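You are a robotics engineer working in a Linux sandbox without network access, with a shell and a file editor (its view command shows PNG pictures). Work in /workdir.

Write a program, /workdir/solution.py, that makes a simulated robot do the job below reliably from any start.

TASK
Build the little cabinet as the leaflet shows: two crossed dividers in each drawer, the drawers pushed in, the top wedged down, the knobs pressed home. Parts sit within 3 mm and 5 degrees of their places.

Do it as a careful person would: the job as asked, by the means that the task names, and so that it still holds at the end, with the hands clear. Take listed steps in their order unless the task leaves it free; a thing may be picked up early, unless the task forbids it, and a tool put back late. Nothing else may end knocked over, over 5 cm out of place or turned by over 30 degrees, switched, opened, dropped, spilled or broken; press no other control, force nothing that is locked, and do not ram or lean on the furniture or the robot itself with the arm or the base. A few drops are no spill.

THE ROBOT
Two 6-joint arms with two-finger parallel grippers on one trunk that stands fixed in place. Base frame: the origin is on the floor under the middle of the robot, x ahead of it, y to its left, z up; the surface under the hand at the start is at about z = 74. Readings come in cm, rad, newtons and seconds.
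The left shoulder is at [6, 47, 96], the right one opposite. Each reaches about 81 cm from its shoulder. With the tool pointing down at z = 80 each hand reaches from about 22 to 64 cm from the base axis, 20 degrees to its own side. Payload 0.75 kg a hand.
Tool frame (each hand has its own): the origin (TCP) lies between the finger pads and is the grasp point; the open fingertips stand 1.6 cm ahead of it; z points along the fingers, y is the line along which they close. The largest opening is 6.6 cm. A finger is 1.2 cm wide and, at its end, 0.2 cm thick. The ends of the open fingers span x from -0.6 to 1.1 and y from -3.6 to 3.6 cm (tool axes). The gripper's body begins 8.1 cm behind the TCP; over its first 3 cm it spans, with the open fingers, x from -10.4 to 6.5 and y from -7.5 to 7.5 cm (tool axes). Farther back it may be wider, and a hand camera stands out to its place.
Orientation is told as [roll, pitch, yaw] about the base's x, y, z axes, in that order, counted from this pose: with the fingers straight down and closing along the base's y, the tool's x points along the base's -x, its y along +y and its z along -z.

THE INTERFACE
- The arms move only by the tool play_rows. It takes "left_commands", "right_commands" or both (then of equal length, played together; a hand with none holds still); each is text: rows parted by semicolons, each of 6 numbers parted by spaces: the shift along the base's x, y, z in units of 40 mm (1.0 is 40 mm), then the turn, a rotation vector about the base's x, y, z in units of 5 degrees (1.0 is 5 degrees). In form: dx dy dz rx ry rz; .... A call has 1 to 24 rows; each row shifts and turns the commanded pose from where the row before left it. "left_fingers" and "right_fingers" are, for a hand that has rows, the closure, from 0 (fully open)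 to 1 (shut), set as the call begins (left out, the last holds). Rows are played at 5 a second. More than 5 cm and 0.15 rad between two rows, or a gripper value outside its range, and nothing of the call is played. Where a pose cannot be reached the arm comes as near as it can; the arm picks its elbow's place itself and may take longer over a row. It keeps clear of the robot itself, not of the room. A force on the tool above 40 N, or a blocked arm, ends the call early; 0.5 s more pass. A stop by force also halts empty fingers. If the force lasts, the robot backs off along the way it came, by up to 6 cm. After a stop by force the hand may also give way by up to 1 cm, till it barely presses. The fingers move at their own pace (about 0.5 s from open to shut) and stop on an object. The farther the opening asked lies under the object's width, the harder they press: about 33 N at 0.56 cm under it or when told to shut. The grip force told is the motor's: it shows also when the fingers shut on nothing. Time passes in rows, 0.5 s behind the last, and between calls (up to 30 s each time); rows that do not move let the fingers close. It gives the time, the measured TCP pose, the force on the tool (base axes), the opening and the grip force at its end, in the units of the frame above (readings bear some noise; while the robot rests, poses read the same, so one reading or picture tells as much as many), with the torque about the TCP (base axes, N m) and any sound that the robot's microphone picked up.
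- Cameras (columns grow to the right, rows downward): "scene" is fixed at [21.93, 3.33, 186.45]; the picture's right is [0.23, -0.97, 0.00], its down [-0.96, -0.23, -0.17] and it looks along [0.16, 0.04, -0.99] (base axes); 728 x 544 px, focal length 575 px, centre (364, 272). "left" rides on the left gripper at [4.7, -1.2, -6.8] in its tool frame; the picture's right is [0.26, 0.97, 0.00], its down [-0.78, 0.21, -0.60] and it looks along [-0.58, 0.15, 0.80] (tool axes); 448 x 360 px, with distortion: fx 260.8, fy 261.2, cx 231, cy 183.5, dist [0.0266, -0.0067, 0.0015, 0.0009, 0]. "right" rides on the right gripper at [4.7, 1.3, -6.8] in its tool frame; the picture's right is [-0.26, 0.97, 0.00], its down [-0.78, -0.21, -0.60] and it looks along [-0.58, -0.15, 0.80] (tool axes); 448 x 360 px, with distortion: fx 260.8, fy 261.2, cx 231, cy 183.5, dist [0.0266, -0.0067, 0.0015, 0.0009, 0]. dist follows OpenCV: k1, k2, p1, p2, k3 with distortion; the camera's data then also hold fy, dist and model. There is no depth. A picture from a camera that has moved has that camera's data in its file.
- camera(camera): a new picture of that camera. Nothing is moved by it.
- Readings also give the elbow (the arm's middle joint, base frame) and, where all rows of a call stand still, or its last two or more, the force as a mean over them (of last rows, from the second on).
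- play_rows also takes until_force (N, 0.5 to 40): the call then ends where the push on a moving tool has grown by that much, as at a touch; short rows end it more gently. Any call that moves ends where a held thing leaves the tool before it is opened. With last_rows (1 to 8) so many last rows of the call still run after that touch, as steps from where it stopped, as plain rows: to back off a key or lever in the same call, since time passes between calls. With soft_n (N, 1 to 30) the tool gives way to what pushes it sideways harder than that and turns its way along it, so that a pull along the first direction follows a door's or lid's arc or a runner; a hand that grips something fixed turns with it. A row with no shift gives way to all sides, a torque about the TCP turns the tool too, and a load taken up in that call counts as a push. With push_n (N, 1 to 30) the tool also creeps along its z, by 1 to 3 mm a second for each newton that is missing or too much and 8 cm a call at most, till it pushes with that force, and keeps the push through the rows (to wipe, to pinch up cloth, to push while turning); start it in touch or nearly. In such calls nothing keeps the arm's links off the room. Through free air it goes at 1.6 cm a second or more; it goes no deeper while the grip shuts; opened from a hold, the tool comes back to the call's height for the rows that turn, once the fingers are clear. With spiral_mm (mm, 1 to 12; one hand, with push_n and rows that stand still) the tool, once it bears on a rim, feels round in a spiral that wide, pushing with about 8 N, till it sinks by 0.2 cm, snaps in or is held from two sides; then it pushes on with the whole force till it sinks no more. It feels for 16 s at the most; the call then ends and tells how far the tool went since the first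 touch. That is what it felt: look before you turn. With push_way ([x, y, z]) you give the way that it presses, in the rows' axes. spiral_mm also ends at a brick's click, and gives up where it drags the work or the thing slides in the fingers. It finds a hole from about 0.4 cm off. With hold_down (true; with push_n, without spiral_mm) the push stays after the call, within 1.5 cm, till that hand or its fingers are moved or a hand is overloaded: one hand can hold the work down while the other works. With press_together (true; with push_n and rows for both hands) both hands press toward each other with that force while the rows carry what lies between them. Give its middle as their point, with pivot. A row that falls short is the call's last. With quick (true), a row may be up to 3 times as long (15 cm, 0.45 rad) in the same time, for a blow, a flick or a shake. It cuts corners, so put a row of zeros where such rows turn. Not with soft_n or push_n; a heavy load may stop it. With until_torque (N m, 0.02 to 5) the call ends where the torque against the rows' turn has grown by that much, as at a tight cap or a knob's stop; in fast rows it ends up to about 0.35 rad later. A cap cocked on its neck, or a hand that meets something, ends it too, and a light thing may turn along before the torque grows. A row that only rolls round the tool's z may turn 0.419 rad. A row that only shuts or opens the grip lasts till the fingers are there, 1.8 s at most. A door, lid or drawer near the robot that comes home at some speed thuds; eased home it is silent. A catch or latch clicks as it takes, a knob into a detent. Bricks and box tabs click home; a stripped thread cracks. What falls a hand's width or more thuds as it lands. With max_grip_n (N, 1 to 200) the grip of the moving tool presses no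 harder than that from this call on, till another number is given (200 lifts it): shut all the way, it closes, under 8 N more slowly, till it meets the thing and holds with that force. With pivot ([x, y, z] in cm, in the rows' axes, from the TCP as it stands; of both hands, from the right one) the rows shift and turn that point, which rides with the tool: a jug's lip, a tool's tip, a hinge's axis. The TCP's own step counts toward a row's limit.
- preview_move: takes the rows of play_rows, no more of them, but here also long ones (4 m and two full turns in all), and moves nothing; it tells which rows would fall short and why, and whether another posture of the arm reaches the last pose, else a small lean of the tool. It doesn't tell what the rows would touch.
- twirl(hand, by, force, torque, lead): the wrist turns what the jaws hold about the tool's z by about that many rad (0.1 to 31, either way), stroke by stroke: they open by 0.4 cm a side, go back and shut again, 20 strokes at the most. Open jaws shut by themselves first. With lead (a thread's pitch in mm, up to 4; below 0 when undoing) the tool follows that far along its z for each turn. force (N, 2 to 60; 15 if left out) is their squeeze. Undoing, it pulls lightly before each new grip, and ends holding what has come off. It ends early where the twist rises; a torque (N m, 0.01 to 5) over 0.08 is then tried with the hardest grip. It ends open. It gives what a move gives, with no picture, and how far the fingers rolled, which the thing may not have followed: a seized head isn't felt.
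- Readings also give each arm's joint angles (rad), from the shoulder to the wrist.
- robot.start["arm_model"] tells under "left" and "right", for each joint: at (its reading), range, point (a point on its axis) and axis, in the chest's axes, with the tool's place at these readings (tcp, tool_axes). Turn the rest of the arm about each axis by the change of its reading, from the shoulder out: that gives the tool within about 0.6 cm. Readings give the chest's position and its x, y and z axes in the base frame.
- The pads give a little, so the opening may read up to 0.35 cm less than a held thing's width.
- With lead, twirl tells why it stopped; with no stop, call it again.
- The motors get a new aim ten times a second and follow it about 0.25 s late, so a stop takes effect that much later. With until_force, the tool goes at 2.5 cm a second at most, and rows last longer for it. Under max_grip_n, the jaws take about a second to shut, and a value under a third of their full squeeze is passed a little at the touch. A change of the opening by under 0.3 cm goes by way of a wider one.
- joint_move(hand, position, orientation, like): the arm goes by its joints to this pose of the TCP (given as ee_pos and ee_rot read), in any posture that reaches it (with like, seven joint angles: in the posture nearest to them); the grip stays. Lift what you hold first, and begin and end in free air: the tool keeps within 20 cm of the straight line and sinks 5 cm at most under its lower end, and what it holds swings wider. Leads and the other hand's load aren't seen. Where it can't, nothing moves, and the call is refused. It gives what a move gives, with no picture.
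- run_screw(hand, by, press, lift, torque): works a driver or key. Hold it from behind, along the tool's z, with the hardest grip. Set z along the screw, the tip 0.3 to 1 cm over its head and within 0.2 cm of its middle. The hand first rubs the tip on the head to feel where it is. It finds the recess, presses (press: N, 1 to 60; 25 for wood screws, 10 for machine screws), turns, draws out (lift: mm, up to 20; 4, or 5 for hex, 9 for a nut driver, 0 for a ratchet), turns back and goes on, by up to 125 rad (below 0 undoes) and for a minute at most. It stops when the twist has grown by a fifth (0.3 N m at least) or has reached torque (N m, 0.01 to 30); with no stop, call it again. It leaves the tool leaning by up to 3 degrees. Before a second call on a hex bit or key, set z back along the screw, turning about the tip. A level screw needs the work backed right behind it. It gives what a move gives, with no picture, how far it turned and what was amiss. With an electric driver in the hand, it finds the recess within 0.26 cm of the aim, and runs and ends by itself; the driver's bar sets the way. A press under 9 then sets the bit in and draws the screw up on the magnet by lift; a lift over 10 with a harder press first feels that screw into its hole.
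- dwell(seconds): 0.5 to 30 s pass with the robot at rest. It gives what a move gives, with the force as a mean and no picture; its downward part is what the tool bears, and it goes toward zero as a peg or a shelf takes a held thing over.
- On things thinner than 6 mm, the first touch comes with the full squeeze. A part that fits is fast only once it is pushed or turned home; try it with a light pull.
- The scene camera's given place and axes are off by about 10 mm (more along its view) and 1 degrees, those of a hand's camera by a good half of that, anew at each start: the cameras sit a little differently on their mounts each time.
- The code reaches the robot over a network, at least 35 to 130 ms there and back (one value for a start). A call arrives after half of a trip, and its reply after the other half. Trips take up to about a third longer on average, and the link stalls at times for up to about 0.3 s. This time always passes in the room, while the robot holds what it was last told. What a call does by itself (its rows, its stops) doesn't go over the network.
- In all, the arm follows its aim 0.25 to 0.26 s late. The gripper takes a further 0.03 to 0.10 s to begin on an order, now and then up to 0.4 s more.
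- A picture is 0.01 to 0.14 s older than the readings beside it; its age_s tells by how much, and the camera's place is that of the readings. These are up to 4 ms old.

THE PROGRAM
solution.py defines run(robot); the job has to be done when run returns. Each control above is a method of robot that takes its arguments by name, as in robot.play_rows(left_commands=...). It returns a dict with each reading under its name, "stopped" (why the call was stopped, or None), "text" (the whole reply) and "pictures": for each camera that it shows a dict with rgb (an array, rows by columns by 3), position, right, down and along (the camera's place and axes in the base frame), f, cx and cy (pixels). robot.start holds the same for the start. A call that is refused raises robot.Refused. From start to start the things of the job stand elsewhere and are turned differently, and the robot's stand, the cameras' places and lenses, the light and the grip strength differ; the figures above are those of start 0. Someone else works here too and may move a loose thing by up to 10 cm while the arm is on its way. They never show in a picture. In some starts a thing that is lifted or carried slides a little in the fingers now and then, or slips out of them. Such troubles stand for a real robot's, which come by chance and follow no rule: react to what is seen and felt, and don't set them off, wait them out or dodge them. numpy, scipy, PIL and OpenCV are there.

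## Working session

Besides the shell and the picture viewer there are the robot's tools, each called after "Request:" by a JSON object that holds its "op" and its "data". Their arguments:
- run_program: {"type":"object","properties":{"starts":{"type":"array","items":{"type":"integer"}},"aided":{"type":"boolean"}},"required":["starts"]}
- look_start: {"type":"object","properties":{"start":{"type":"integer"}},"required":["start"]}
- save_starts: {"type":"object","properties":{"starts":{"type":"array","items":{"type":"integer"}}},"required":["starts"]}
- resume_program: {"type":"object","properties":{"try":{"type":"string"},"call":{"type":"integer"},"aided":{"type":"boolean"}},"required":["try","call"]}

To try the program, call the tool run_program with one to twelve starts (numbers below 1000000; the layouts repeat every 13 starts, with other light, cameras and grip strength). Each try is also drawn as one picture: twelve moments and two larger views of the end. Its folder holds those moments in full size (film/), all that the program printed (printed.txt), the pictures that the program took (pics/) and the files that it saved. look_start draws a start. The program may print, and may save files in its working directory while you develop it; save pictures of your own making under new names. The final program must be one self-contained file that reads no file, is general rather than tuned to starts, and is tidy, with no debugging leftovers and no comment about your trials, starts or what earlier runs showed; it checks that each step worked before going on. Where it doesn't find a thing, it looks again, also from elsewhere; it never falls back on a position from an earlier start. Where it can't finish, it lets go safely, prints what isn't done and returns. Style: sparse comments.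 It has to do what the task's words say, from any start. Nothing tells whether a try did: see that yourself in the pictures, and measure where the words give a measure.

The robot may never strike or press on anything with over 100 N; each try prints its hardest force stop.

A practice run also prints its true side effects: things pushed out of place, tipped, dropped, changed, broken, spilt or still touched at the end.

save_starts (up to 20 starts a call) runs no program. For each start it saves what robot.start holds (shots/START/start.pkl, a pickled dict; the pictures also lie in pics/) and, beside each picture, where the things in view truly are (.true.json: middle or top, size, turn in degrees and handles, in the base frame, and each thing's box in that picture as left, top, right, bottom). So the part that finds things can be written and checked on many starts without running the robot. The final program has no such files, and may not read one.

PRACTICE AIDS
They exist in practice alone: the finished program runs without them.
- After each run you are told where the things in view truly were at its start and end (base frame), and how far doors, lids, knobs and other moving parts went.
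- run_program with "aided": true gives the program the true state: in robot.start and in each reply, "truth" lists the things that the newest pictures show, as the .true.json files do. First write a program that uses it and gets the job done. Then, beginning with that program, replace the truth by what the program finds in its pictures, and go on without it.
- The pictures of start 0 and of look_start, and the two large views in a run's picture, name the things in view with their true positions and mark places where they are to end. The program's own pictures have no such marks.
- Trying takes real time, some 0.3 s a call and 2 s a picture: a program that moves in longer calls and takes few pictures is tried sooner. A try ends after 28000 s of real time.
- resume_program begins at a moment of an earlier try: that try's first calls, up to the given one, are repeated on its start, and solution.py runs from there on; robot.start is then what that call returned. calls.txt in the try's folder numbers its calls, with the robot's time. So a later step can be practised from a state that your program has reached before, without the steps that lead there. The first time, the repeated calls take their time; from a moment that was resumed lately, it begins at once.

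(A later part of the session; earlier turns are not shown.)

```bash
cd /workdir; cat src/j_plan.py src/l_press.py src/m_job.py
```

```text
STAND_OFF, LIFT, HOVER, RACK_DEPTH = 5.0, 2.6, 2.5, 1.5
AWKWARD = 4.0
HOLD_DOWN, COUNTER, SNAP_FORCE = 23.0, 4.5, 24.0
HALF_TURN = flat(0, 0, 0, math.pi)
TIP_CORNERS = FINGER_TIP + box_corners((-0.49, 0.49), (-0.18, 0.18), (0,))


class Grip:
    """A way to hold a part: the tool's pose in the part's axes, the width held, and what speaks against it."""

    def __init__(self, tip, across, ahead, width, spare, cost):
        R = np.column_stack([np.cross(across, ahead), across, ahead])
        self.T, self.width, self.cost = pose(tip - R @ FINGER_TIP, R), width, cost
        self.opening, self.parting = min(width + spare, OPEN), width + min(spare, 1.0)


def fan(middles, across, width, leans, beyond=1.0, spare=1.6, cost=0.0, down=-EZ, best=0):
    """Grips whose tips reach beyond each middle, leant about the line of closing by so many degrees."""
    return [Grip(middle + beyond * ahead, flip * across, ahead, width, spare, cost + ((lean - best) / 70) ** 2)
            for lean in (range(-leans, leans + 1, 10) if isinstance(leans, int) else leans)
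            for ahead in [rot(across * lean * DEG) @ down] for middle in middles for flip in (1, -1)]


def low_fan(x, across, width, leans, cost=0.0, best=0):
    """Grips on a low part, with the tips just above what it lies on."""
    return [grip for lean in leans for grip in fan([(x, 0, 0.25 + 0.49 * abs(math.sin(lean * DEG)))], across, width,
                                                   [lean], 0, cost=cost, best=best)]


def pushes(point, way):
    """Poses of the shut fingers whose foremost edge bears on a point along the way."""
    basis = rot(np.cross(-EZ, way) * QUARTER) if abs(way[2]) < 0.5 else np.eye(3)
    for heading, lean, roll in itertools.product(range(0, 360, 30), (15, 30, 45, 60), range(0, 360, 45)):
        R = basis @ tool_axes(heading * DEG, lean * DEG, roll * DEG)
        corners = TIP_CORNERS @ R.T
        foremost = corners[corners @ way > (corners @ way).max() - 0.03].mean(0)
        if R[2, 2] < -0.49:
            yield Grip(point - foremost + R @ FINGER_TIP, R[:, 1], R[:, 2], 0, 0, (lean / 50) ** 2)


class Kind:
    """How parts of one shape are handled: their mass, their grips, the turns that leave them alike, and grips that serve
    only to move them about the table."""

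    def __init__(self, mass, grips, likes=(HALF_TURN,), table_grips=()):
        self.mass, self.grips, self.likes, self.table_grips = mass, grips, [np.eye(4), *likes], list(table_grips)


SIDE_GRIPS = fan([(0, 0, 14.9)], EX, 4.0, 70) + fan([(0, 0, 12.9)], EY, 1.2, 70, cost=3)
KINDS = {
    FOOT: Kind(0.31, fan([(0, y, -0.5) for y in (-8.83, 8.83)], EY, 1.93, 40, 0.8, 0.65)),
    SIDES[1]: Kind(0.11, SIDE_GRIPS, ()),
    SIDES[-1]: Kind(0.11, SIDE_GRIPS, ()),
    BACK: Kind(0.065, [grip for y in (0, -1.5, 1.5, -3, 3) for grip in fan([(0, y, 12.1)], EX, 0.6, 70, cost=0.1 * y * y)]),
    TOP: Kind(0.19, fan([(0, 0, 3.3)], EX, 1.6, 50, 1.2)),
    DRAWER: Kind(0.17, fan([(-4.05, y, 2.6) for y in (-1.9, 1.9)], EX, 1.6, 50), (),
                 fan([(4.4, y, 2.6) for y in (-1.9, 1.9)], EX, 0.9, 30, cost=0.5)),
    LONG_DIVIDER: Kind(0.012, fan([(0, y, 2.4) for y in (-1.5, 1.5)], EX, 0.6, 50)),
    SHORT_DIVIDER: Kind(0.008, fan([(0, y, 2.4) for y in (-1.8, 1.8)], EX, 0.6, 50)),
    WEDGE: Kind(0.005, low_fan(-1.5, EY, 1.2, range(-45, 1, 9), best=-25) + low_fan(-1.5, EY, 1.2, range(9, 46, 9), 1), (),
                low_fan(0, EY, 1.2, range(-45, 46, 9)) + low_fan(0, EX, 4.6, range(-45, 46, 9), 1)),
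    KNOB: Kind(0.005, [grip for roll in range(-90, 91, 15) for grip in fan(
        [(-1.35, 0, 0)], rot(EX * roll * DEG) @ EY, 2.2, (15, 25, 35, 45, 55), 0.55, down=EX, best=25)],
        [pose(R=rot(EX * roll * DEG)) for roll in range(15, 360, 15)]),
}


class Seat(Frame):
    """Where a part belongs. In its own axes: its leading points, its way in, and the offset at which it enters best."""

    def __init__(self, local, parent=None, depth=0.0, leads=((0, 0, 0),), way=-EZ, entry=(0, 0, 0), shorts=(0.0,), tight=False):
        super().__init__(local, parent)
        self.depth, self.shorts, self.own_way, self.entry, self.tight = depth, shorts, way, vec(*entry), tight
        self.leads = np.array(leads, float)
        self.lead = self.leads.mean(0)

    @property
    def way(self):
        return self.T[:3, :3] @ self.own_way

    def short_by(self, distance, beside=0):
        return self.T @ pose(beside - distance * self.own_way)


class Plan:
    def __init__(self, cost, arm, grip, like=None, short=0.0):
        self.cost, self.arm, self.grip, self.like, self.short = cost, arm, grip, like, short


# By hand, grip and shortfall: a lower bound of the cost, and a function that tells the rest.
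Placings = collections.namedtuple("Placings", "grips shorts bounds surcharge")


def cheapest(bounds, surcharge, tries=2000):
    """The index of the least cost, and that cost, given lower bounds and a function that tells the rest."""
    best, least = None, math.inf
    for index in zip(*np.unravel_index(np.argsort(bounds, axis=None)[:tries], bounds.shape)):
        if bounds[index] >= least:
            break
        cost = bounds[index] + surcharge(*index)
        if cost < least:
            best, least = index, float(cost)
    return best, least


@contextlib.contextmanager
def imagined(*moves):
    """Lets things stand for a while at other poses, each given with what it would ride on."""
    before = [(thing, thing.local, thing.parent) for thing, _, _ in moves]
    for thing, T, parent in moves:
        thing.put(T, parent)
    try:
        yield
    finally:
        for thing, local, parent in before:
            thing.local, thing.parent = local, parent


class Planner(Survey):
    """Chooses the hand and the grip with which a part can be both taken and placed."""

    def room(self, arm, qs, gap, skip=(), alone=True):
        """The cost of how near the hand comes to things; infinite if it would touch."""
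        least = self.clearance(arm, qs, gap, skip=skip, alone=alone).min()
        return math.inf if least < 0.12 else 2 * math.exp(-least / 0.25)

    def room_at(self, arm, thing, T, qs, gap, alone=True):
        """The same, with the thing standing at another pose."""
        with imagined((thing, T, None)):
            return self.room(arm, qs, gap, alone=alone)

    def placings(self, thing, seat, only=None):
        """The ways to bring a thing to its seat: by either hand, or by one only while the other stays where it is."""
        kind = KINDS[thing.shape]
        grips = kind.grips + kind.table_grips * (seat.parent is None)
        tools = np.array([grip.T for grip in grips])[:, None]
        ends, hover = np.array([seat.short_by(short) for short in seat.shorts]) @ tools, seat.short_by(seat.depth + HOVER) @ tools
        qs, strains = zip(*[arm.reach(ends, backed(ends, 4), hover) for arm in self.arms])
        bounds = (np.array(strains) + [[grip.cost] for grip in grips] + 0.5 * np.array(seat.shorts)
                  + np.maximum(0, -ends[..., 2, 0]) + np.where(hover[..., 2, 2] > -0.15, math.inf, 0))
        bounds[[only not in (None, arm) for arm in self.arms]] = math.inf

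        @functools.cache
        def surcharge(a, g, s):
            arm, run = self.arms[a], qs[a][g, s]
            cost = self.room_at(arm, thing, seat.short_by(seat.shorts[s], seat.entry), run[:2], grips[g].parting, not only)
            if cost < math.inf:
                cost += self.room(arm, run[2:], grips[g].width, [thing])
            return cost + (0.15 * max(0, SNAP_FORCE - arm.strength(run[0], seat.way)) if seat.tight else 0)
        return Placings(grips, seat.shorts, bounds, surcharge)

    def plan(self, thing, placings, start=None):
        """The best of the placings for which the thing can also be taken from its start; None if there is none."""
        (grips, shorts, put_bounds, put_surcharge), likes = placings, KINDS[thing.shape].likes
        start = thing.T if start is None else start
        tools = start @ np.array(likes) @ np.array([grip.T for grip in grips])[:, None]
        qs, strains = map(np.array, zip(*[arm.reach(tools, backed(tools, STAND_OFF), pose(LIFT * EZ) @ tools)
                                          for arm in self.arms]))
        bounds = strains + 0.03 * np.abs(qs[..., 0, 5]) + np.where(tools[..., 2, 2] > -0.15, math.inf, 0.3 * (1 + tools[..., 2, 2]))

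        @functools.cache
        def take_surcharge(a, g, k):
            return self.room_at(self.arms[a], thing, start, qs[a, g, k, :2], grips[g].opening)

        def surcharge(a, g, s, k):
            cost = put_surcharge(a, g, s)
            return cost + take_surcharge(a, g, k) if cost < math.inf else cost
        index, cost = cheapest(put_bounds[..., None] + bounds[:, :, None], surcharge)
        return index and Plan(cost, self.arms[index[0]], grips[index[1]], likes[index[3]], shorts[index[2]])

    def plan_push(self, thing, seat, points, arms, force=0.0, alone=True):
        """The hand and its pose for pushing the thing home, at one of the points; None if there is none."""
        grips = [grip for point in points for grip in pushes(point, seat.own_way)]
        tools = np.array([grip.T for grip in grips])
        qs, strains = map(np.array, zip(*[arm.reach(seat.short_by(0.5) @ tools, thing.T @ pose(-1.5 * seat.own_way) @ tools,
                                                    seat.short_by(-0.3) @ tools) for arm in arms]))

        def surcharge(a, g):
            arm, run = arms[a], qs[a, g]
            cost = self.room(arm, run[1:2], 0, alone=alone)
            if cost < math.inf:
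                cost += self.room_at(arm, thing, seat.T, run[:1], 0) + self.room(arm, run[2:], 0, [thing], alone)
            return cost + 0.01 * rows_between(arm.q, run[1]) + 0.3 * max(0, force - arm.strength(run[2], seat.way))
        index, cost = cheapest(strains + [grip.cost for grip in grips], surcharge, 500)
        return index and Plan(cost, arms[index[0]], grips[index[1]])

    def gaps_at(self, shape, poses, things):
        """The least distance of a shape from the things, at each pose."""
        points = shape.skin(1.2)
        cloud = np.array([apply(T, points) for T in poses])
        return least_gap(cloud, np.zeros(len(points)), things, False)

    def on_the_table(self, shape, T):
        cells = np.round(cells_of(apply(T, shape.middle + 1.1 * (shape.corners - shape.middle)))).astype(int)
        return bool(np.all((cells >= 0) & (cells < self.table.shape)) and self.table[tuple(cells.T)].all())

    def free_places(self, thing, near, avoid=(), count=600):
        """Poses on the table, about a point and the nearest first, at which the thing would have room."""
        rest = RESTS[thing.shape][0] if thing.shape in RESTS else resting(thing.shape)
        offsets = self.rng.normal(0, 12, (count, 2))
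        sway = math.pi if thing.shape is WEDGE else 0.3
        poses = [flat(*(near + offset), 0, yaw_of(thing.T) * (thing.shape is not KNOB) + self.rng.uniform(-sway, sway)) @ rest
                 for offset in offsets[np.argsort(np.linalg.norm(offsets, axis=1))]]
        gaps = self.gaps_at(thing.shape, poses, self.obstacles([thing]) + list(avoid))
        return [T for T, gap in zip(poses, gaps) if gap > 1.5 and self.on_the_table(thing.shape, T)]

    def plan_relay(self, thing, placings):
        """A place on the table from which the thing can be taken to its seat, and the plan that puts it there."""
        found = []
        for T in self.free_places(thing, vec(35, 10))[:150]:
            onward = len(found) < 5 and self.plan(thing, placings, T)
            plan = onward and self.plan(thing, self.placings(thing, Seat(T)))
            if plan:
                found.append((onward.cost + plan.cost, T, plan))
        return min(found, key=lambda entry: entry[0])[1:] if found else None

    def plan_handover(self, thing, placings):
        """A pose in the air at which the thing can change hands, the giver's plan and the taker's."""
        found = []
        for x, y, yaw in itertools.product((28, 33), (-5, 0, 5), (-20, 0, 20)):
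            T = flat(x, y, TABLE + 12, yaw * DEG)
            taking = self.gaps_at(thing.shape, [T], self.obstacles([thing]))[0] > 2.5 and self.plan(thing, placings, T)
            if taking:
                with taking.arm.imagined(taking.arm.joints(T @ taking.like @ taking.grip.T)):
                    giving = self.plan(thing, self.placings(thing, Seat(T), self.other(taking.arm)))
                if giving:
                    found.append((giving.cost + taking.cost, T, giving, taking))
        return min(found, key=lambda entry: entry[0])[1:] if found else None
class Press(Hands):
    """Presses the knobs home while the other hand holds the cabinet down."""

    def plan_hold(self, arm):
        top = self.the(TOP)
        plan = self.plan_push(top, Seat(top.local, top.parent), [vec(-3.7, y, TOP_THICKNESS) for y in (-3, 0, 3)],
                              [arm], HOLD_DOWN + 5, alone=False)
        if plan is None:
            raise Trouble("no hand can hold the cabinet down")
        return plan

    @contextlib.contextmanager
    def held_down(self, arm, way):
        """Keeps the cabinet from sliding or tipping under a push along the way."""
        top, plan = self.the(TOP), self.plan_hold(arm)
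        self.face(top, -EZ, plan, False)
        self.touch(top, -EZ, plan)
        try:
            self.play(arm, [arm.command(arm.q, 0, -share * (HOLD_DOWN * EZ + COUNTER * way))
                            for share in (0.2, 0.4, 0.6, 0.8, 1, 1, 1)])
            yield
        finally:
            self.withdraw(arm, -EZ)

    def bear(self, arm, thing, way):
        """Presses ever harder, as far as the arm can, till the thing snaps home."""
        start, aside, snaps = arm.tool.T, np.zeros(3), self.snaps
        try:
            for force in np.linspace(5, min(SNAP_FORCE, arm.strength(arm.q, way)), 7):
                off = apply(arm.tool.T, FINGER_TIP) - apply(start, FINGER_TIP)
                ahead = way * np.clip(off @ way, 0, 1.2)
                aside -= 4 * (off - way * (off @ way))
                self.play(arm, [arm.command(arm.joints(moved(start, ahead)), 0, force * way + aside)] * 3)
                if self.snaps > snaps:
                    break
        finally:
            self.rest(arm, rows=3)
            if self.snaps > snaps:
                self.fast.add(thing)

    def drive(self, arm, seat, eyes, short=0.0):
        if seat.tight:
            with self.held_down(self.other(arm), seat.way):
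                self.bear(arm, arm.held, seat.way)
        else:
            super().drive(arm, seat, eyes, short)

    def press(self, thing, seat, point):
        """Presses a tight thing home with the shut fingers."""
        plan = self.plan_push(thing, seat, [point], self.arms, SNAP_FORCE)
        if plan is None:
            raise Trouble(f"no hand reaches the {thing.name} to press it")
        arm = plan.arm
        self.face(thing, seat.own_way, plan)
        with self.held_down(self.other(arm), seat.way):
            self.touch(thing, seat.own_way, plan)
            try:
                self.bear(arm, thing, seat.way)
                self.note_push(thing, seat, point, plan)
            finally:
                self.withdraw(arm, seat.way)
        self.confirm([thing], arm)
BUILDING_ROOM = Shape([((-7, 8), (-10.1, 10.1), (-2.2, 17)), ((-18, 0), (-7.5, 7.5), (-0.6, 13))])


def side_seat(foot, sign):
    return Seat(pose((0, sign * SIDE_Y, 0)), foot, TENON_DEPTH, box_corners((-3, 3), (0,), (-TENON_DEPTH,)))


def back_seat(foot):
    return Seat(pose((GROOVE_X, 0, 0)), foot, SIDE_HEIGHT, (7 * EY, -7 * EY), shorts=(0.0, 0.7, 1.4, 2.1, 2.8))


def divider_seat(drawer, shape):
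    return Seat(flat(CROSSING_X, 0, DRAWER_FLOOR, QUARTER * (shape is SHORT_DIVIDER)), drawer, DRAWER_HEIGHT - DRAWER_FLOOR,
                (shape.low * EY, shape.high * EY))


def drawer_seat(foot, level):
    return Seat(pose((-0.55, 0, RUNNER_TOPS[level])), foot, 9.9, box_corners((DRAWER_HALF,), (-6.5, 6.5), (1.8,)), EX,
                (0, 0, 0.25 if level == 2 else 0.1), (0.0, 2.0, 3.0, 3.7, 4.3, 5.0))


def top_seat(foot):
    return Seat(pose((0, 0, SIDE_HEIGHT)), foot, TENON_TOP - SIDE_HEIGHT, (SIDE_Y * EY, -SIDE_Y * EY))


def wedge_seat(foot, sign):
    return Seat(flat(0, sign * (SIDE_Y + 0.3), SIDE_HEIGHT + TOP_THICKNESS, -sign * QUARTER), foot, 2.6, [(2.3, 0, 0.4)], EX,
                (0, 0, 0.15), (0.0, 1.2))


def knob_seat(drawer):
    return Seat(pose((-DRAWER_HALF, 0, HOLE_HEIGHT)), drawer, PEG_LENGTH, [PEG_LENGTH * EX], EX, tight=True)


class Job(Press):
    """The leaflet's steps."""

    def begin(self):
        self.find_mounts()
        for arm in self.arms:
            self.place_joints(arm, PARKED[arm.side])
        view = self.view()
        self.find_large_parts(view)
        self.map_table(view)
        self.find_arm_errors()
        self.look(None)
        self.map_table(self.views[0])
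        self.note_small_parts(self.views[0])

    def sites(self):
        """Poses of the foot at which the large things leave room to build, the likeliest first, each with a cost."""
        foot = self.the(FOOT)
        places = np.array(list(itertools.product(range(40, 53), range(-6, 17), range(-20, 21, 10))))
        poses = [flat(x, y, TABLE + FOOT_HEIGHT, yaw * DEG) for x, y, yaw in places]
        things = self.obstacles([foot])
        gaps = self.gaps_at(BUILDING_ROOM, poses, [thing for thing in things if thing.shape not in RESTS])
        crowding = 3 * np.exp(-np.abs(gaps) / 0.8) + 2 * (self.gaps_at(BUILDING_ROOM, poses, things) < 0.3)
        odds = crowding + (((places - (45, 3, -5)) / (5, 10, 20)) ** 2).sum(1) + self.rng.uniform(size=len(places))
        return [(poses[k], crowding[k]) for k in np.argsort(odds) if gaps[k] > 0.3]

    def effort(self, site):
        """What the building would cost with the foot at a site."""
        foot, drawers = self.the(FOOT), self.all_of(DRAWER)
        knobs = [thing for thing in self.things + self.spots if thing.shape is KNOB] + [part(KNOB)] * 3
        steps = [(foot, Seat(site)), *[(self.the(SIDES[sign]), side_seat(foot, sign)) for sign in (1, -1)],
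                 (self.the(BACK), back_seat(foot)), *[(drawer, drawer_seat(foot, k)) for k, drawer in enumerate(drawers)],
                 (self.the(TOP), top_seat(foot)), *[(part(WEDGE), wedge_seat(foot, sign)) for sign in (1, -1)],
                 (knobs[0], knob_seat(drawers[0])), (knobs[1], knob_seat(drawers[2]))]
        total = 0
        with contextlib.ExitStack() as built:
            for thing, seat in steps:
                placings = self.placings(thing, seat)
                plan = self.plan(thing, placings)
                cost = cheapest(placings.bounds, placings.surcharge)[1] + 3
                if plan is None and (cost == math.inf or thing.shape in (FOOT, *SIDES.values())):
                    return math.inf
                total += min(cost, plan.cost) if plan else cost
                built.enter_context(imagined((thing, seat.T, seat.parent)))
        return total

    def choose_site(self):
        rated = []
        for site, crowding in self.sites()[:80]:
            with imagined(*[(thing, moved(thing.T, -50 * EZ), None) for thing in self.in_the_way(site, RESTS)]):
                cost = self.effort(site) + crowding
            if cost < math.inf:
                rated.append((cost, site))
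            if len(rated) == 8:
                break
        if not rated:
            raise Trouble("there is no room to build")
        return min(rated, key=lambda entry: entry[0])[1]

    def in_the_way(self, site, shapes):
        return [thing for thing in self.things + self.spots if thing.parent is None and thing.shape in shapes
                and self.gaps_at(BUILDING_ROOM, [site], [thing])[0] < 0.2]

    def clear(self, site, shapes):
        for thing in self.in_the_way(site, shapes):
            thing = self.identify(thing) if thing in self.spots else thing
            if thing:
                self.move_aside(thing, Frame(site, None, BUILDING_ROOM))

    def set_foot(self):
        foot = self.the(FOOT)
        if not self.holder(foot):
            self.site = self.choose_site()
            self.clear(self.site, RESTS)
            self.fetch(foot, Seat(self.site))
        self.lay_down(self.holder(foot), self.site)

    def set_side(self, sign):
        self.mount(self.the(SIDES[sign]), side_seat(self.the(FOOT), sign), watched=True)

    def set_back(self):
        self.mount(self.the(BACK), back_seat(self.the(FOOT)), watched=True)

    def set_divider(self, drawer, shape):
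        divider = next(thing for thing in self.all_of(shape) if thing.root.shape is not DRAWER)
        self.mount(divider, divider_seat(drawer, shape))

    def set_drawer(self, drawer, level):
        seat = drawer_seat(self.the(FOOT), level)
        if drawer.parent is None or self.holder(drawer):
            self.mount(drawer, seat, watched=True)
        if norm(drawer.place - seat.place) > 0.2:
            self.push(drawer, seat, vec(-DRAWER_HALF, 0, 2.95))

    def set_top(self):
        self.mount(self.the(TOP), top_seat(self.the(FOOT)), watched=True)

    def small_part(self, shape):
        """A wedge or a knob that lies on the table."""
        for _ in range(8):
            loose = [thing for thing in self.all_of(shape) if thing.parent is None]
            if loose:
                return loose[0]
            if not self.spots:
                break
            self.identify(min(self.spots, key=lambda spot: spot.shape is not shape))
        raise Trouble(f"no {NAMES[shape]} is to be seen")

    def set_wedge(self, sign):
        wedge, seat = self.small_part(WEDGE), wedge_seat(self.the(FOOT), sign)
        self.mount(wedge, seat, watched=True)
        if norm(wedge.place - seat.place) > 0.3:
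            self.push(wedge, seat, vec(-2.3, 0, 0.65), 1.5)

    def set_knob(self, drawer):
        knob, seat = self.small_part(KNOB), knob_seat(drawer)
        self.mount(knob, seat, watched=True)
        if knob not in self.fast:
            self.press(knob, seat, -KNOB_HEIGHT * EX)
```

```bash
cd /workdir; cat src/k_hands.py; cat mock.py
```

```text
class Hands(Planner):
    """Takes parts, feels them into their seats and lets them go."""

    def unsure(self, thing, shift, turn):
        """Allows that the thing has moved, in the ways that are open to it."""
        if self.holder(thing):
            tip = inv(thing.local) @ pose(FINGER_TIP - EZ)
            covariance = spread_about(tip, (shift, 0.1 * shift, shift), (0.2 * turn, turn, 0.2 * turn))
        elif thing.parent is None:
            covariance = lying(thing.T, shift, turn)
        else:
            covariance = spread(0.5 * shift, 0.5 * turn)
        self.belief.loosen(thing, covariance)

    def confirm(self, things, *arms):
        """Looks, and widens the search till those of the things that should be in view are found."""
        places = [middle_of(thing) for thing in things]
        matches = self.look(*arms)
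        if self.astray(matches, 0.3):
            self.check_scene()
            matches = self.learn(self.views)
        for widening in ((0.4, 0.08), (1.2, 0.25), None):
            lost = [thing for thing in things if matches.get(thing, 1) < 0.5]
            if not lost:
                break
            if widening is None:
                raise Trouble(f"the {lost[0].name} is not where it was")
            for thing in lost:
                self.unsure(thing, *widening)
            matches = self.learn(self.views)
        for thing, place in zip(things, places):
            if thing.parent is None and norm(middle_of(thing) - place) > 1.5:
                raise Trouble(f"the {thing.name} has been moved")

    def holds(self, arm):
        return -0.45 < arm.gap - arm.plan.grip.width < 0.3

    def check_hold(self, arm):
        if not self.holds(arm):
            raise Trouble(f"the {arm.held.name} is not held")

    def find_in_hand(self, arm):
        """Looks at the held thing, which may have slid in the fingers; tells how far it is from the planned grip."""
        self.check_hold(arm)
        thing, start, results = arm.held, arm.held.local, []
        self.views = [self.view(arm)]
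        down = arm.tool.T[2, :3] * (-1, 0, -1)
        for drop, turn in itertools.product((0, 0.6, 1.2, 1.8), (0, -0.17, 0.17)):
            thing.local = moved(start, drop * down, turn * EY, FINGER_TIP)
            prior = spread_about(inv(thing.local) @ pose(FINGER_TIP), (0.25, 0.04, 0.25), (0.015, 0.06, 0.015))
            fit = Fit(self.views, [thing], self.things, [thing], prior, 4).search(1, 500)
            results.append((fit.score * (0.85 if drop or turn else 1), fit.overall(), thing.local, prior))
        _, match, local, prior = max(results, key=lambda result: result[0])
        thing.local = local if match > 0.5 else start
        if match <= 0.5:
            raise Trouble(f"the {thing.name} is not to be seen in the hand")
        self.belief.loosen(thing, prior / 4)
        self.learn(self.views)
        off = thing.local @ arm.plan.grip.T
        return max(norm(apply(off, FINGER_TIP) - FINGER_TIP), 4 * norm(rotvec(off[:3, :3])))

    def grasp(self, thing, plan):
        arm, grip = plan.arm, plan.grip

        def target():
            return thing.T @ plan.like @ grip.T
        self.travel(arm, arm.solve(backed(target(), STAND_OFF)), grip.opening, not self.holder(thing))
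        for _ in range(3):
            self.unsure(thing, 0.06, 0.01)
            self.confirm([thing], arm)
            if norm(backed(target(), STAND_OFF)[:3, 3] - arm.tool.place) < 0.8:
                break
            self.slide(arm, backed(target(), STAND_OFF))
        self.follow(arm, self.line(arm, backed(target(), STAND_OFF), backed(target(), 1), 1.0)
                    + self.line(arm, backed(target(), 1), target(), 0.5))
        self.settle(arm, target(), 0.13)
        self.rest(arm, 0, 3)
        arm.plan = plan
        if not self.holds(arm):
            self.let_go(arm)
            raise Trouble(f"the fingers missed the {thing.name}")
        slip = inv(arm.tool.T) @ target() @ pose(FINGER_TIP)
        thing.put(arm.tool.T @ pose(slip[:3, 3] * (1, 0, 1), rot(EY * rotvec(slip[:3, :3])[1]))
                  @ inv(grip.T @ pose(FINGER_TIP)), arm.tool)
        self.belief.reset(thing, spread_about(grip.T @ pose(FINGER_TIP), (0.1, 0.05, 0.1), (0.015, 0.02, 0.015)))
        arm.held = thing

    def pick(self, thing, plan):
        """Takes the thing and lifts it clear; if it slides in the fingers or out of them, takes it anew."""
        arm, parent = plan.arm, thing.parent
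        for tries_left in (3, 2, 1, 0):
            self.grasp(thing, plan)
            start, arm.load = thing.T, KINDS[thing.shape].mass
            arm.home = Seat(start) if parent is None else Seat(inv(parent.T) @ start, parent, RACK_DEPTH, [thing.shape.low * EZ])
            self.slide(arm, moved(arm.tool.T, LIFT * EZ), 0.6)
            if self.holds(arm) or not tries_left:
                if self.find_in_hand(arm) < 0.6 or not tries_left:
                    return
                self.slide(arm, moved(self.carrying(arm, start), 0.1 * EZ), 0.4)
            self.release(arm, parent, start)
            plan.like = np.eye(4)
            self.belief.reset(thing, spread((0.2, 0.2, 0.05), (0.02, 0.02, 0.05)))

    def let_go(self, arm):
        arm.held, arm.load = None, 0.0
        self.rest(arm, arm.plan.grip.parting, 1)
        self.slide(arm, backed(arm.tool.T, 4), 0.8)

    def release(self, arm, parent, T):
        arm.load = 0.0
        self.rest(arm, rows=1)
        arm.held.put(T, parent)
        self.let_go(arm)

    def carrying(self, arm, T):
        """The tool's pose that brings the held thing to a pose."""
        return T @ inv(arm.held.local)

    def lag(self, arm, seat):
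        """How far the held thing's hindmost leading point is short of its seat, and how far the thing is beside its way."""
        off = apply(inv(seat.T) @ arm.held.T, seat.leads) - seat.leads
        along = off @ seat.own_way
        return -along.min(), off.mean(0) - along.mean() * seat.own_way

    def approach(self, arm, seat, watched=False):
        """Carries the held thing to just before its seat and lines it up by sight."""
        self.travel(arm, arm.solve(self.carrying(arm, seat.short_by(seat.depth + HOVER, seat.entry))))
        self.unsure(seat.root, 0.05, 0.005)
        self.find_in_hand(arm)
        self.slide(arm, self.carrying(arm, seat.short_by(seat.depth + 1, seat.entry)), 0.6)
        self.confirm([arm.held, seat.parent], arm)
        if watched:
            point = apply(seat.short_by(seat.depth), seat.lead)
            own = unit(point - arm.camera.place)
            if self.observe(self.other(arm), [arm.held, seat.parent], point, liking=lambda along: -2 * abs(along @ own)):
                self.confirm([arm.held, seat.parent], self.other(arm))
                return self.arms
        return [arm]

    def review(self, arm, seat, eyes):
        """Looks after a touch, which may have turned the held thing in the fingers or shifted the work."""
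        self.check_hold(arm)
        self.unsure(arm.held, 0.06, 0.05)
        self.unsure(seat.root, 0.05, 0.005)
        if seat.tight:
            self.belief.loosen(seat.parent, spread(0.01 + 0.1 * seat.own_way, 0.002))
        self.confirm([arm.held], *eyes)

    def peck(self, arm, seat, eyes, play=0.07, tries=8):
        """Dips the held thing toward its seat, each time where a hit is likeliest, till it enters."""
        errors = self.rng.standard_t(3, (300, 3)) * 0.04 * (1 - np.abs(seat.own_way))
        odds, offset = np.ones(len(errors)), np.zeros(3)
        kinship = np.exp(-np.sum((errors[:, None] - errors) ** 2, 2) / (2 * play ** 2))

        def aim(short):
            return self.carrying(arm, seat.short_by(short, seat.entry + offset))
        for _ in range(tries):
            self.slide(arm, aim(seat.depth + 0.4), 0.5)
            self.settle(arm, aim(seat.depth + 0.4), 0.09, apply(arm.held.local, seat.lead), 2)
            self.follow(arm, self.line(arm, aim(seat.depth + 0.4), aim(seat.depth - 0.7), 0.35))
            if seat.tight:
                self.follow(arm, [arm.joints(aim(seat.depth - 0.3))] * 4, force=4 * seat.way)
            self.review(arm, seat, eyes)
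            short, beside = self.lag(arm, seat)
            if short < seat.depth - (0.2 if seat.tight else 0.3):
                return
            odds *= 1 - 0.6 * np.all(np.abs(beside - seat.entry - errors) < play, 1)
            offset = errors[np.argmax(kinship @ odds)]
            self.slide(arm, moved(arm.tool.T, -0.6 * seat.way), 0.5)
        raise Trouble(f"the {arm.held.name} does not enter")

    def drive(self, arm, seat, eyes, short=0.0, force=3.0):
        """Pushes the entered thing on along its way in stages, and rocks it where it sticks."""
        left, beside = self.lag(arm, seat)
        offset, stage, stalls = beside.clip(-0.1, 0.1) * (seat.entry == 0) + 0.5 * seat.entry, 1.2, 0

        def aim(distance):
            return self.carrying(arm, seat.short_by(max(distance, short - 0.15), offset))
        while left > short + (0.25 if stalls > 2 else 0.12):
            if stalls > 4:
                raise Trouble(f"the {arm.held.name} sticks")
            if stalls:
                point = apply(arm.held.T, seat.lead)
                self.follow(arm, [arm.joints(moved(aim(left - 0.15 * k), self.rng.normal(0, 0.08, 3),
                                                   self.rng.normal(0, 0.01, 3), point)) for k in range(6)],
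                            force=seat.way * force * stalls / 2)
            else:
                self.slide(arm, aim(left - stage), 0.5)
            wanted = min(left - short, 0.75 if stalls else stage)
            self.check_hold(arm)
            if stalls or left - self.lag(arm, seat)[0] < wanted - 0.3:
                self.review(arm, seat, eyes)
            before, left = left, self.lag(arm, seat)[0]
            stalls = 0 if before - left > max(0.6 * wanted, 0.2) else stalls + 1
            stage = 1.2 if stalls else 2.0

    def face(self, thing, way, plan, make_room=True):
        """Brings the shut fingers to just before the thing."""
        self.travel(plan.arm, plan.arm.solve(thing.T @ pose(-1.5 * way) @ plan.grip.T), 0, make_room)
        self.confirm([thing], plan.arm)

    def touch(self, thing, way, plan):
        """Lays the shut fingers against the thing."""
        near = thing.T @ pose(-0.5 * way) @ plan.grip.T
        self.slide(plan.arm, near, 0.5)
        self.settle(plan.arm, near, 0.12)
        self.slide(plan.arm, thing.T @ pose(0.1 * way) @ plan.grip.T, 0.3)

    def withdraw(self, arm, way):
        """Stops pressing and backs off."""
        self.follow(arm, [arm.q] * 3 + self.line(arm, arm.tool.T, moved(arm.tool.T, -3 * way), 0.8))

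    def note_push(self, thing, seat, point, plan):
        """Takes the thing to be where the pushing fingers are."""
        left = (point - apply(inv(seat.T) @ plan.arm.tool.T @ inv(plan.grip.T), point)) @ seat.own_way
        thing.put(seat.short_by(max(left, 0)), seat.parent)
        self.belief.reset(thing, spread(0.05 + 0.15 * np.abs(seat.own_way), 0.01))
        self.unsure(seat.root, 0.15, 0.01)

    def push(self, thing, seat, point, force=3.0):
        """Pushes a loose thing home with the shut fingers."""
        plan = self.plan_push(thing, seat, [point], self.arms)
        if plan is None:
            raise Trouble(f"no hand reaches the {thing.name} to push it")
        arm = plan.arm
        self.face(thing, seat.own_way, plan)
        self.touch(thing, seat.own_way, plan)
        try:
            home = seat.short_by(-0.2) @ plan.grip.T
            self.slide(arm, home, 0.4, force=seat.way * force / 2)
            self.follow(arm, [arm.joints(home)] * 4, force=seat.way * force)
            self.note_push(thing, seat, point, plan)
        finally:
            self.withdraw(arm, seat.way)
        self.confirm([thing], arm)

    def insert(self, arm, seat, short=0.0, watched=False):
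        """Brings the held thing into a seat and lets it go."""
        thing, eyes = arm.held, self.approach(arm, seat, watched)
        try:
            self.peck(arm, seat, eyes)
            self.drive(arm, seat, eyes, short)
        except Trouble:
            if self.holds(arm):
                self.slide(arm, moved(arm.tool.T, (self.lag(arm, seat)[0] - seat.depth - 1) * seat.way), 0.5)
            raise
        self.release(arm, seat.parent, seat.short_by(short * (seat.way[2] > -0.5)))
        self.belief.reset(thing, spread_about(pose(seat.lead), 0.12, 0.015))
        self.confirm([thing], arm)

    def lay_down(self, arm, T):
        """Sets the held thing on the table."""
        thing, seat = arm.held, Seat(T)
        self.travel(arm, arm.solve(self.carrying(arm, seat.short_by(HOVER))))
        self.find_in_hand(arm)
        self.slide(arm, self.carrying(arm, seat.short_by(0.4)), 0.5)
        self.settle(arm, self.carrying(arm, seat.short_by(0.4)), 0.2)
        self.slide(arm, self.carrying(arm, seat.short_by(-0.2)), 0.25)
        self.release(arm, None, moved(seat.T, (thing.place - seat.place) * (1, 1, 0)))
        self.belief.reset(thing, lying(thing.T, 0.3, 0.05, 0.02, 0.002))
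        self.confirm([thing], arm)

    def put_back(self, arm):
        if arm.home and arm.home.parent:
            self.insert(arm, arm.home)
        elif arm.home:
            self.lay_down(arm, arm.home.T)

    def hand_over(self, thing, T, giving, taking):
        self.pick(thing, giving)
        self.travel(giving.arm, giving.arm.solve(self.carrying(giving.arm, T)))
        self.find_in_hand(giving.arm)
        self.grasp(thing, taking)
        taking.arm.load, taking.arm.home = KINDS[thing.shape].mass, None
        self.let_go(giving.arm)
        self.find_in_hand(taking.arm)

    def holder(self, thing):
        return next((arm for arm in self.arms if arm.held is thing), None)

    def fetch(self, thing, seat):
        """Takes a part in a grip that suits its seat, by way of another place or of the other hand if it must."""
        placings = self.placings(thing, seat)
        plan = self.plan(thing, placings)
        if (plan is None or plan.cost > AWKWARD) and thing.shape is BACK:
            handover = self.plan_handover(thing, placings)
            if handover and (plan is None or handover[2].cost < plan.cost - 0.5):
                return self.hand_over(thing, *handover)
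        if plan is None and thing.parent is None:
            relay = self.plan_relay(thing, placings)
            if relay:
                self.pick(thing, relay[1])
                self.lay_down(relay[1].arm, relay[0])
                plan = self.plan(thing, self.placings(thing, seat))
        if plan is None:
            raise Trouble(f"no grip brings the {thing.name} to its place")
        self.pick(thing, plan)

    def mount(self, thing, seat, watched=False):
        if not self.holder(thing):
            self.fetch(thing, seat)
        arm = self.holder(thing)
        self.insert(arm, seat, arm.plan.short, watched)

    def move_aside(self, thing, room):
        for T in self.free_places(thing, thing.place[:2], [room])[:40]:
            plan = self.plan(thing, self.placings(thing, Seat(T)))
            if plan:
                self.pick(thing, plan)
                return self.lay_down(plan.arm, T)
        raise Trouble(f"the {thing.name} is in the way")

    def lose(self, arm):
        """Notes that the held thing has slipped out."""
        thing, arm.held, arm.load = arm.held, None, 0.0
        if thing.shape in RESTS:
            self.things.remove(thing)
        else:
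            thing.put(flat(*middle_of(thing)[:2], 0, yaw_of(thing.T)) @ resting(thing.shape))
            self.belief.reset(thing, lying(thing.T, 1, 0.2, 0.02, 0.002))

    def recover(self, afresh):
        """Gets a clear view after a trouble; to begin afresh, the hands put back what they hold."""
        for arm in self.arms:
            if arm.held and not self.holds(arm):
                self.lose(arm)
            if arm.held and afresh:
                self.put_back(arm)
        for arm in self.arms:
            if arm.adrift or not arm.held:
                self.park(arm)
        self.anchor()
        if not self.check_scene():
            for arm in self.arms:
                self.park(arm)

    def attempt(self, step, *arguments):
        """Does a step; after a trouble it looks again and tries anew."""
        for count in range(6):
            try:
                if count:
                    self.recover(count % 2 == 0)
                self.check_scene()
                return step(*arguments)
            except Trouble as trouble:
                last = trouble
        raise last
exec(open('/workdir/dev.py').read())
KNOBS={0:[(50.6,-24),(36,-42.3),(40,13.2)],1:[(72.3,-22.4),(49,-30),(44,-42)],2:[(45,-23.5),(59.5,-33),(51.2,-41.8)],3:[(66.5,-10.5),(38.9,-38.7),(61,-31.8)],4:[(47.9,-33),(72,-30),(35,-37)],
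 5:[(65,-19.7),(55.5,-22.6),(49.7,-24)],6:[(62,-38.2),(38,-40.7),(34,-48)],7:[(68.9,-32.7),(62.5,-41.5),(49,-48)],8:[(31.2,-51.8),(23.7,-3),(36.3,-46.8)],9:[(64.4,-28.6),(42.7,-33),(55,-40)],10:[(32.2,-40.2),(38,-43),(63,-15)],11:[(50,-24),(42,-33),(35,-34)],12:[(60,-24.8),(35,-32.2),(55,-35)]}
WEDGES={9:[(32.7,-47.8,5),(46.4,-49.4,9)]}
class FakeRobot:
    def __init__(s,n): s.start=start(n)
class Mock(Job):
    verbose=True
    def __init__(s,n):
        s.n=n;s.t=0;s.calls=0;s.pics=0;s.worst=9;s.trace=[]
        super().__init__(FakeRobot(n))
    def place_joints(s,arm,T):
        arm.q=inverse(arm.side,T);arm.refresh();s.t+=2
    def follow(s,arm,qs,gap=None,force=(0,0,0)):
        s.t+=0.2*len(qs)+0.6;s.calls+=1
        if gap is not None:
            arm.gap=gap if gap>0 else s._w
        arm.q=np.array(qs[-1]);arm.refresh()
    def play(s,arm,aims,gap=None): s.t+=1
    def bear(s,arm,thing,way):
        s.trace.append(('F',arm.side[0],arm.strength(arm.q,way)));return False
    def tell(s,what,thing,plan,T):
        if s.verbose: print('    %s %s %s cost %.2f lean %.0f short %.1f'%(what,thing.name,plan.arm.side,plan.cost,math.acos(min(1,-T[2,2]))/DEG,plan.short),'tip',apply(plan.grip.T,FINGER_TIP).round(1),'z',plan.grip.T[:3,2].round(1),'x',plan.grip.T[:3,0].round(1))
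        s.trace.append((what+thing.name,plan.arm.side[0],plan.cost))
    def grasp(s,thing,plan):
        s._w=plan.grip.width;s.tell('',thing,plan,thing.T@plan.like@plan.grip.T)
        super().grasp(thing,plan);s._w=0
    def face(s,thing,way,plan,*a):
        super().face(thing,way,plan,*a)
        if plan: s.tell('push',thing,plan,thing.T@plan.grip.T)
        return plan
    def find_in_hand(s,arm): return 0
    def look(s,*arms):
        s.pics+=len(arms);s.views=[];return {t:1.0 for t in s.things}
    def setup(s):
        for arm in s.arms: s.place_joints(arm,PARKED[arm.side])
        n=s.n;W=[]
        for t in truth(n):
            x,y,z=t['centre'];a=(t['yaw']+90)*DEG;nm=t['name']
            M=None
            if nm=='cabinet foot': M=[part(FOOT)]
            if nm=='cabinet top': M=[part(TOP)]
            if nm=='drawer box': M=[part(DRAWER)]
            if nm=='tusk wedge': W.append((x,y,t['yaw']))
            if nm=='cabinet back':
                M=panel_rack();y+=6.2;a=0;s.add(part(KNOB_BLOCK,flat(x-15,y-16.5,74)),spread(0.1,0.01))
            if M:
                M[0].local=flat(x,y,0,a)@M[0].local
                for m in M: s.add(m,spread(0.1,0.01))
        for x,y,a in WEDGES.get(n,W): s.add(part(WEDGE,flat(x,y,74,(a+180)*DEG)),spread(0.1,0.01))
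        for x,y in KNOBS[n]: s.add(part(KNOB,flat(x,y,0)@RESTS[KNOB][0]),spread(0.1,0.01))
        x,y,z=[t for t in truth(n) if t['name']=='long divider'][0]['centre']
        M=divider_rack();M[0].local=flat(x+11.22,y,74)
        for m in M: s.add(m,spread(0.1,0.01))
        R=s.the(PANEL_RACK).place;edge=R[0]-27.3
        s.table=(FIELD[...,0]>edge)&(FIELD[...,1]>-45)&(FIELD[...,0]<75)
        s.fixtures.append(Frame(np.eye(4),None,Shape(pieces=[[(x+0.25*r,y+R[1]+13.5,74+r) for x,y in((R[0]+19,7),(R[0]+19,50),(90,7),(90,50)) for r in(0,30)]])))
    def steps(m):
        D=sorted(m.all_of(DRAWER),key=lambda d:-d.place[0])
        steps=[('foot',m.set_foot),('sideL',lambda:m.set_side(1)),('sideR',lambda:m.set_side(-1)),('back',m.set_back)]
        steps+=[('div',lambda d=d,sh=sh:m.set_divider(d,sh)) for d in D for sh in(LONG_DIVIDER,SHORT_DIVIDER)]
        steps+=[('drawer',lambda k=k:m.set_drawer(D[k],k)) for k in range(3)]+[('top',m.set_top)]
        steps+=[('wedge',lambda k=k:m.set_wedge(k)) for k in (1,-1)]+[('knob',lambda d=d:m.set_knob(d)) for d in D]
        return steps
if __name__=='__main__':
  Mock.verbose='-q' not in sys.argv
  for n in [int(a) for a in sys.argv[1:] if a.isdigit()]:
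    m=Mock(n);m.setup();t00=time.time()
    for name,f in m.steps():
        t=time.time();t0=m.t
        try: f()
        except Trouble as e: print('  !!',name,e);break
        if m.verbose: print('  ',name,'cpu %.1f sim %.0f'%(time.time()-t,m.t-t0))
    F=m.the(FOOT);print(n,'site',F.place[:2].round(0),round(yaw_of(F.T)/DEG),'sim %.0f cpu %.0f'%(m.t,time.time()-t00),' '.join('%s:%s%.1f'%(a.replace(' ','')[:5],b,c) for a,b,c in m.trace))
```

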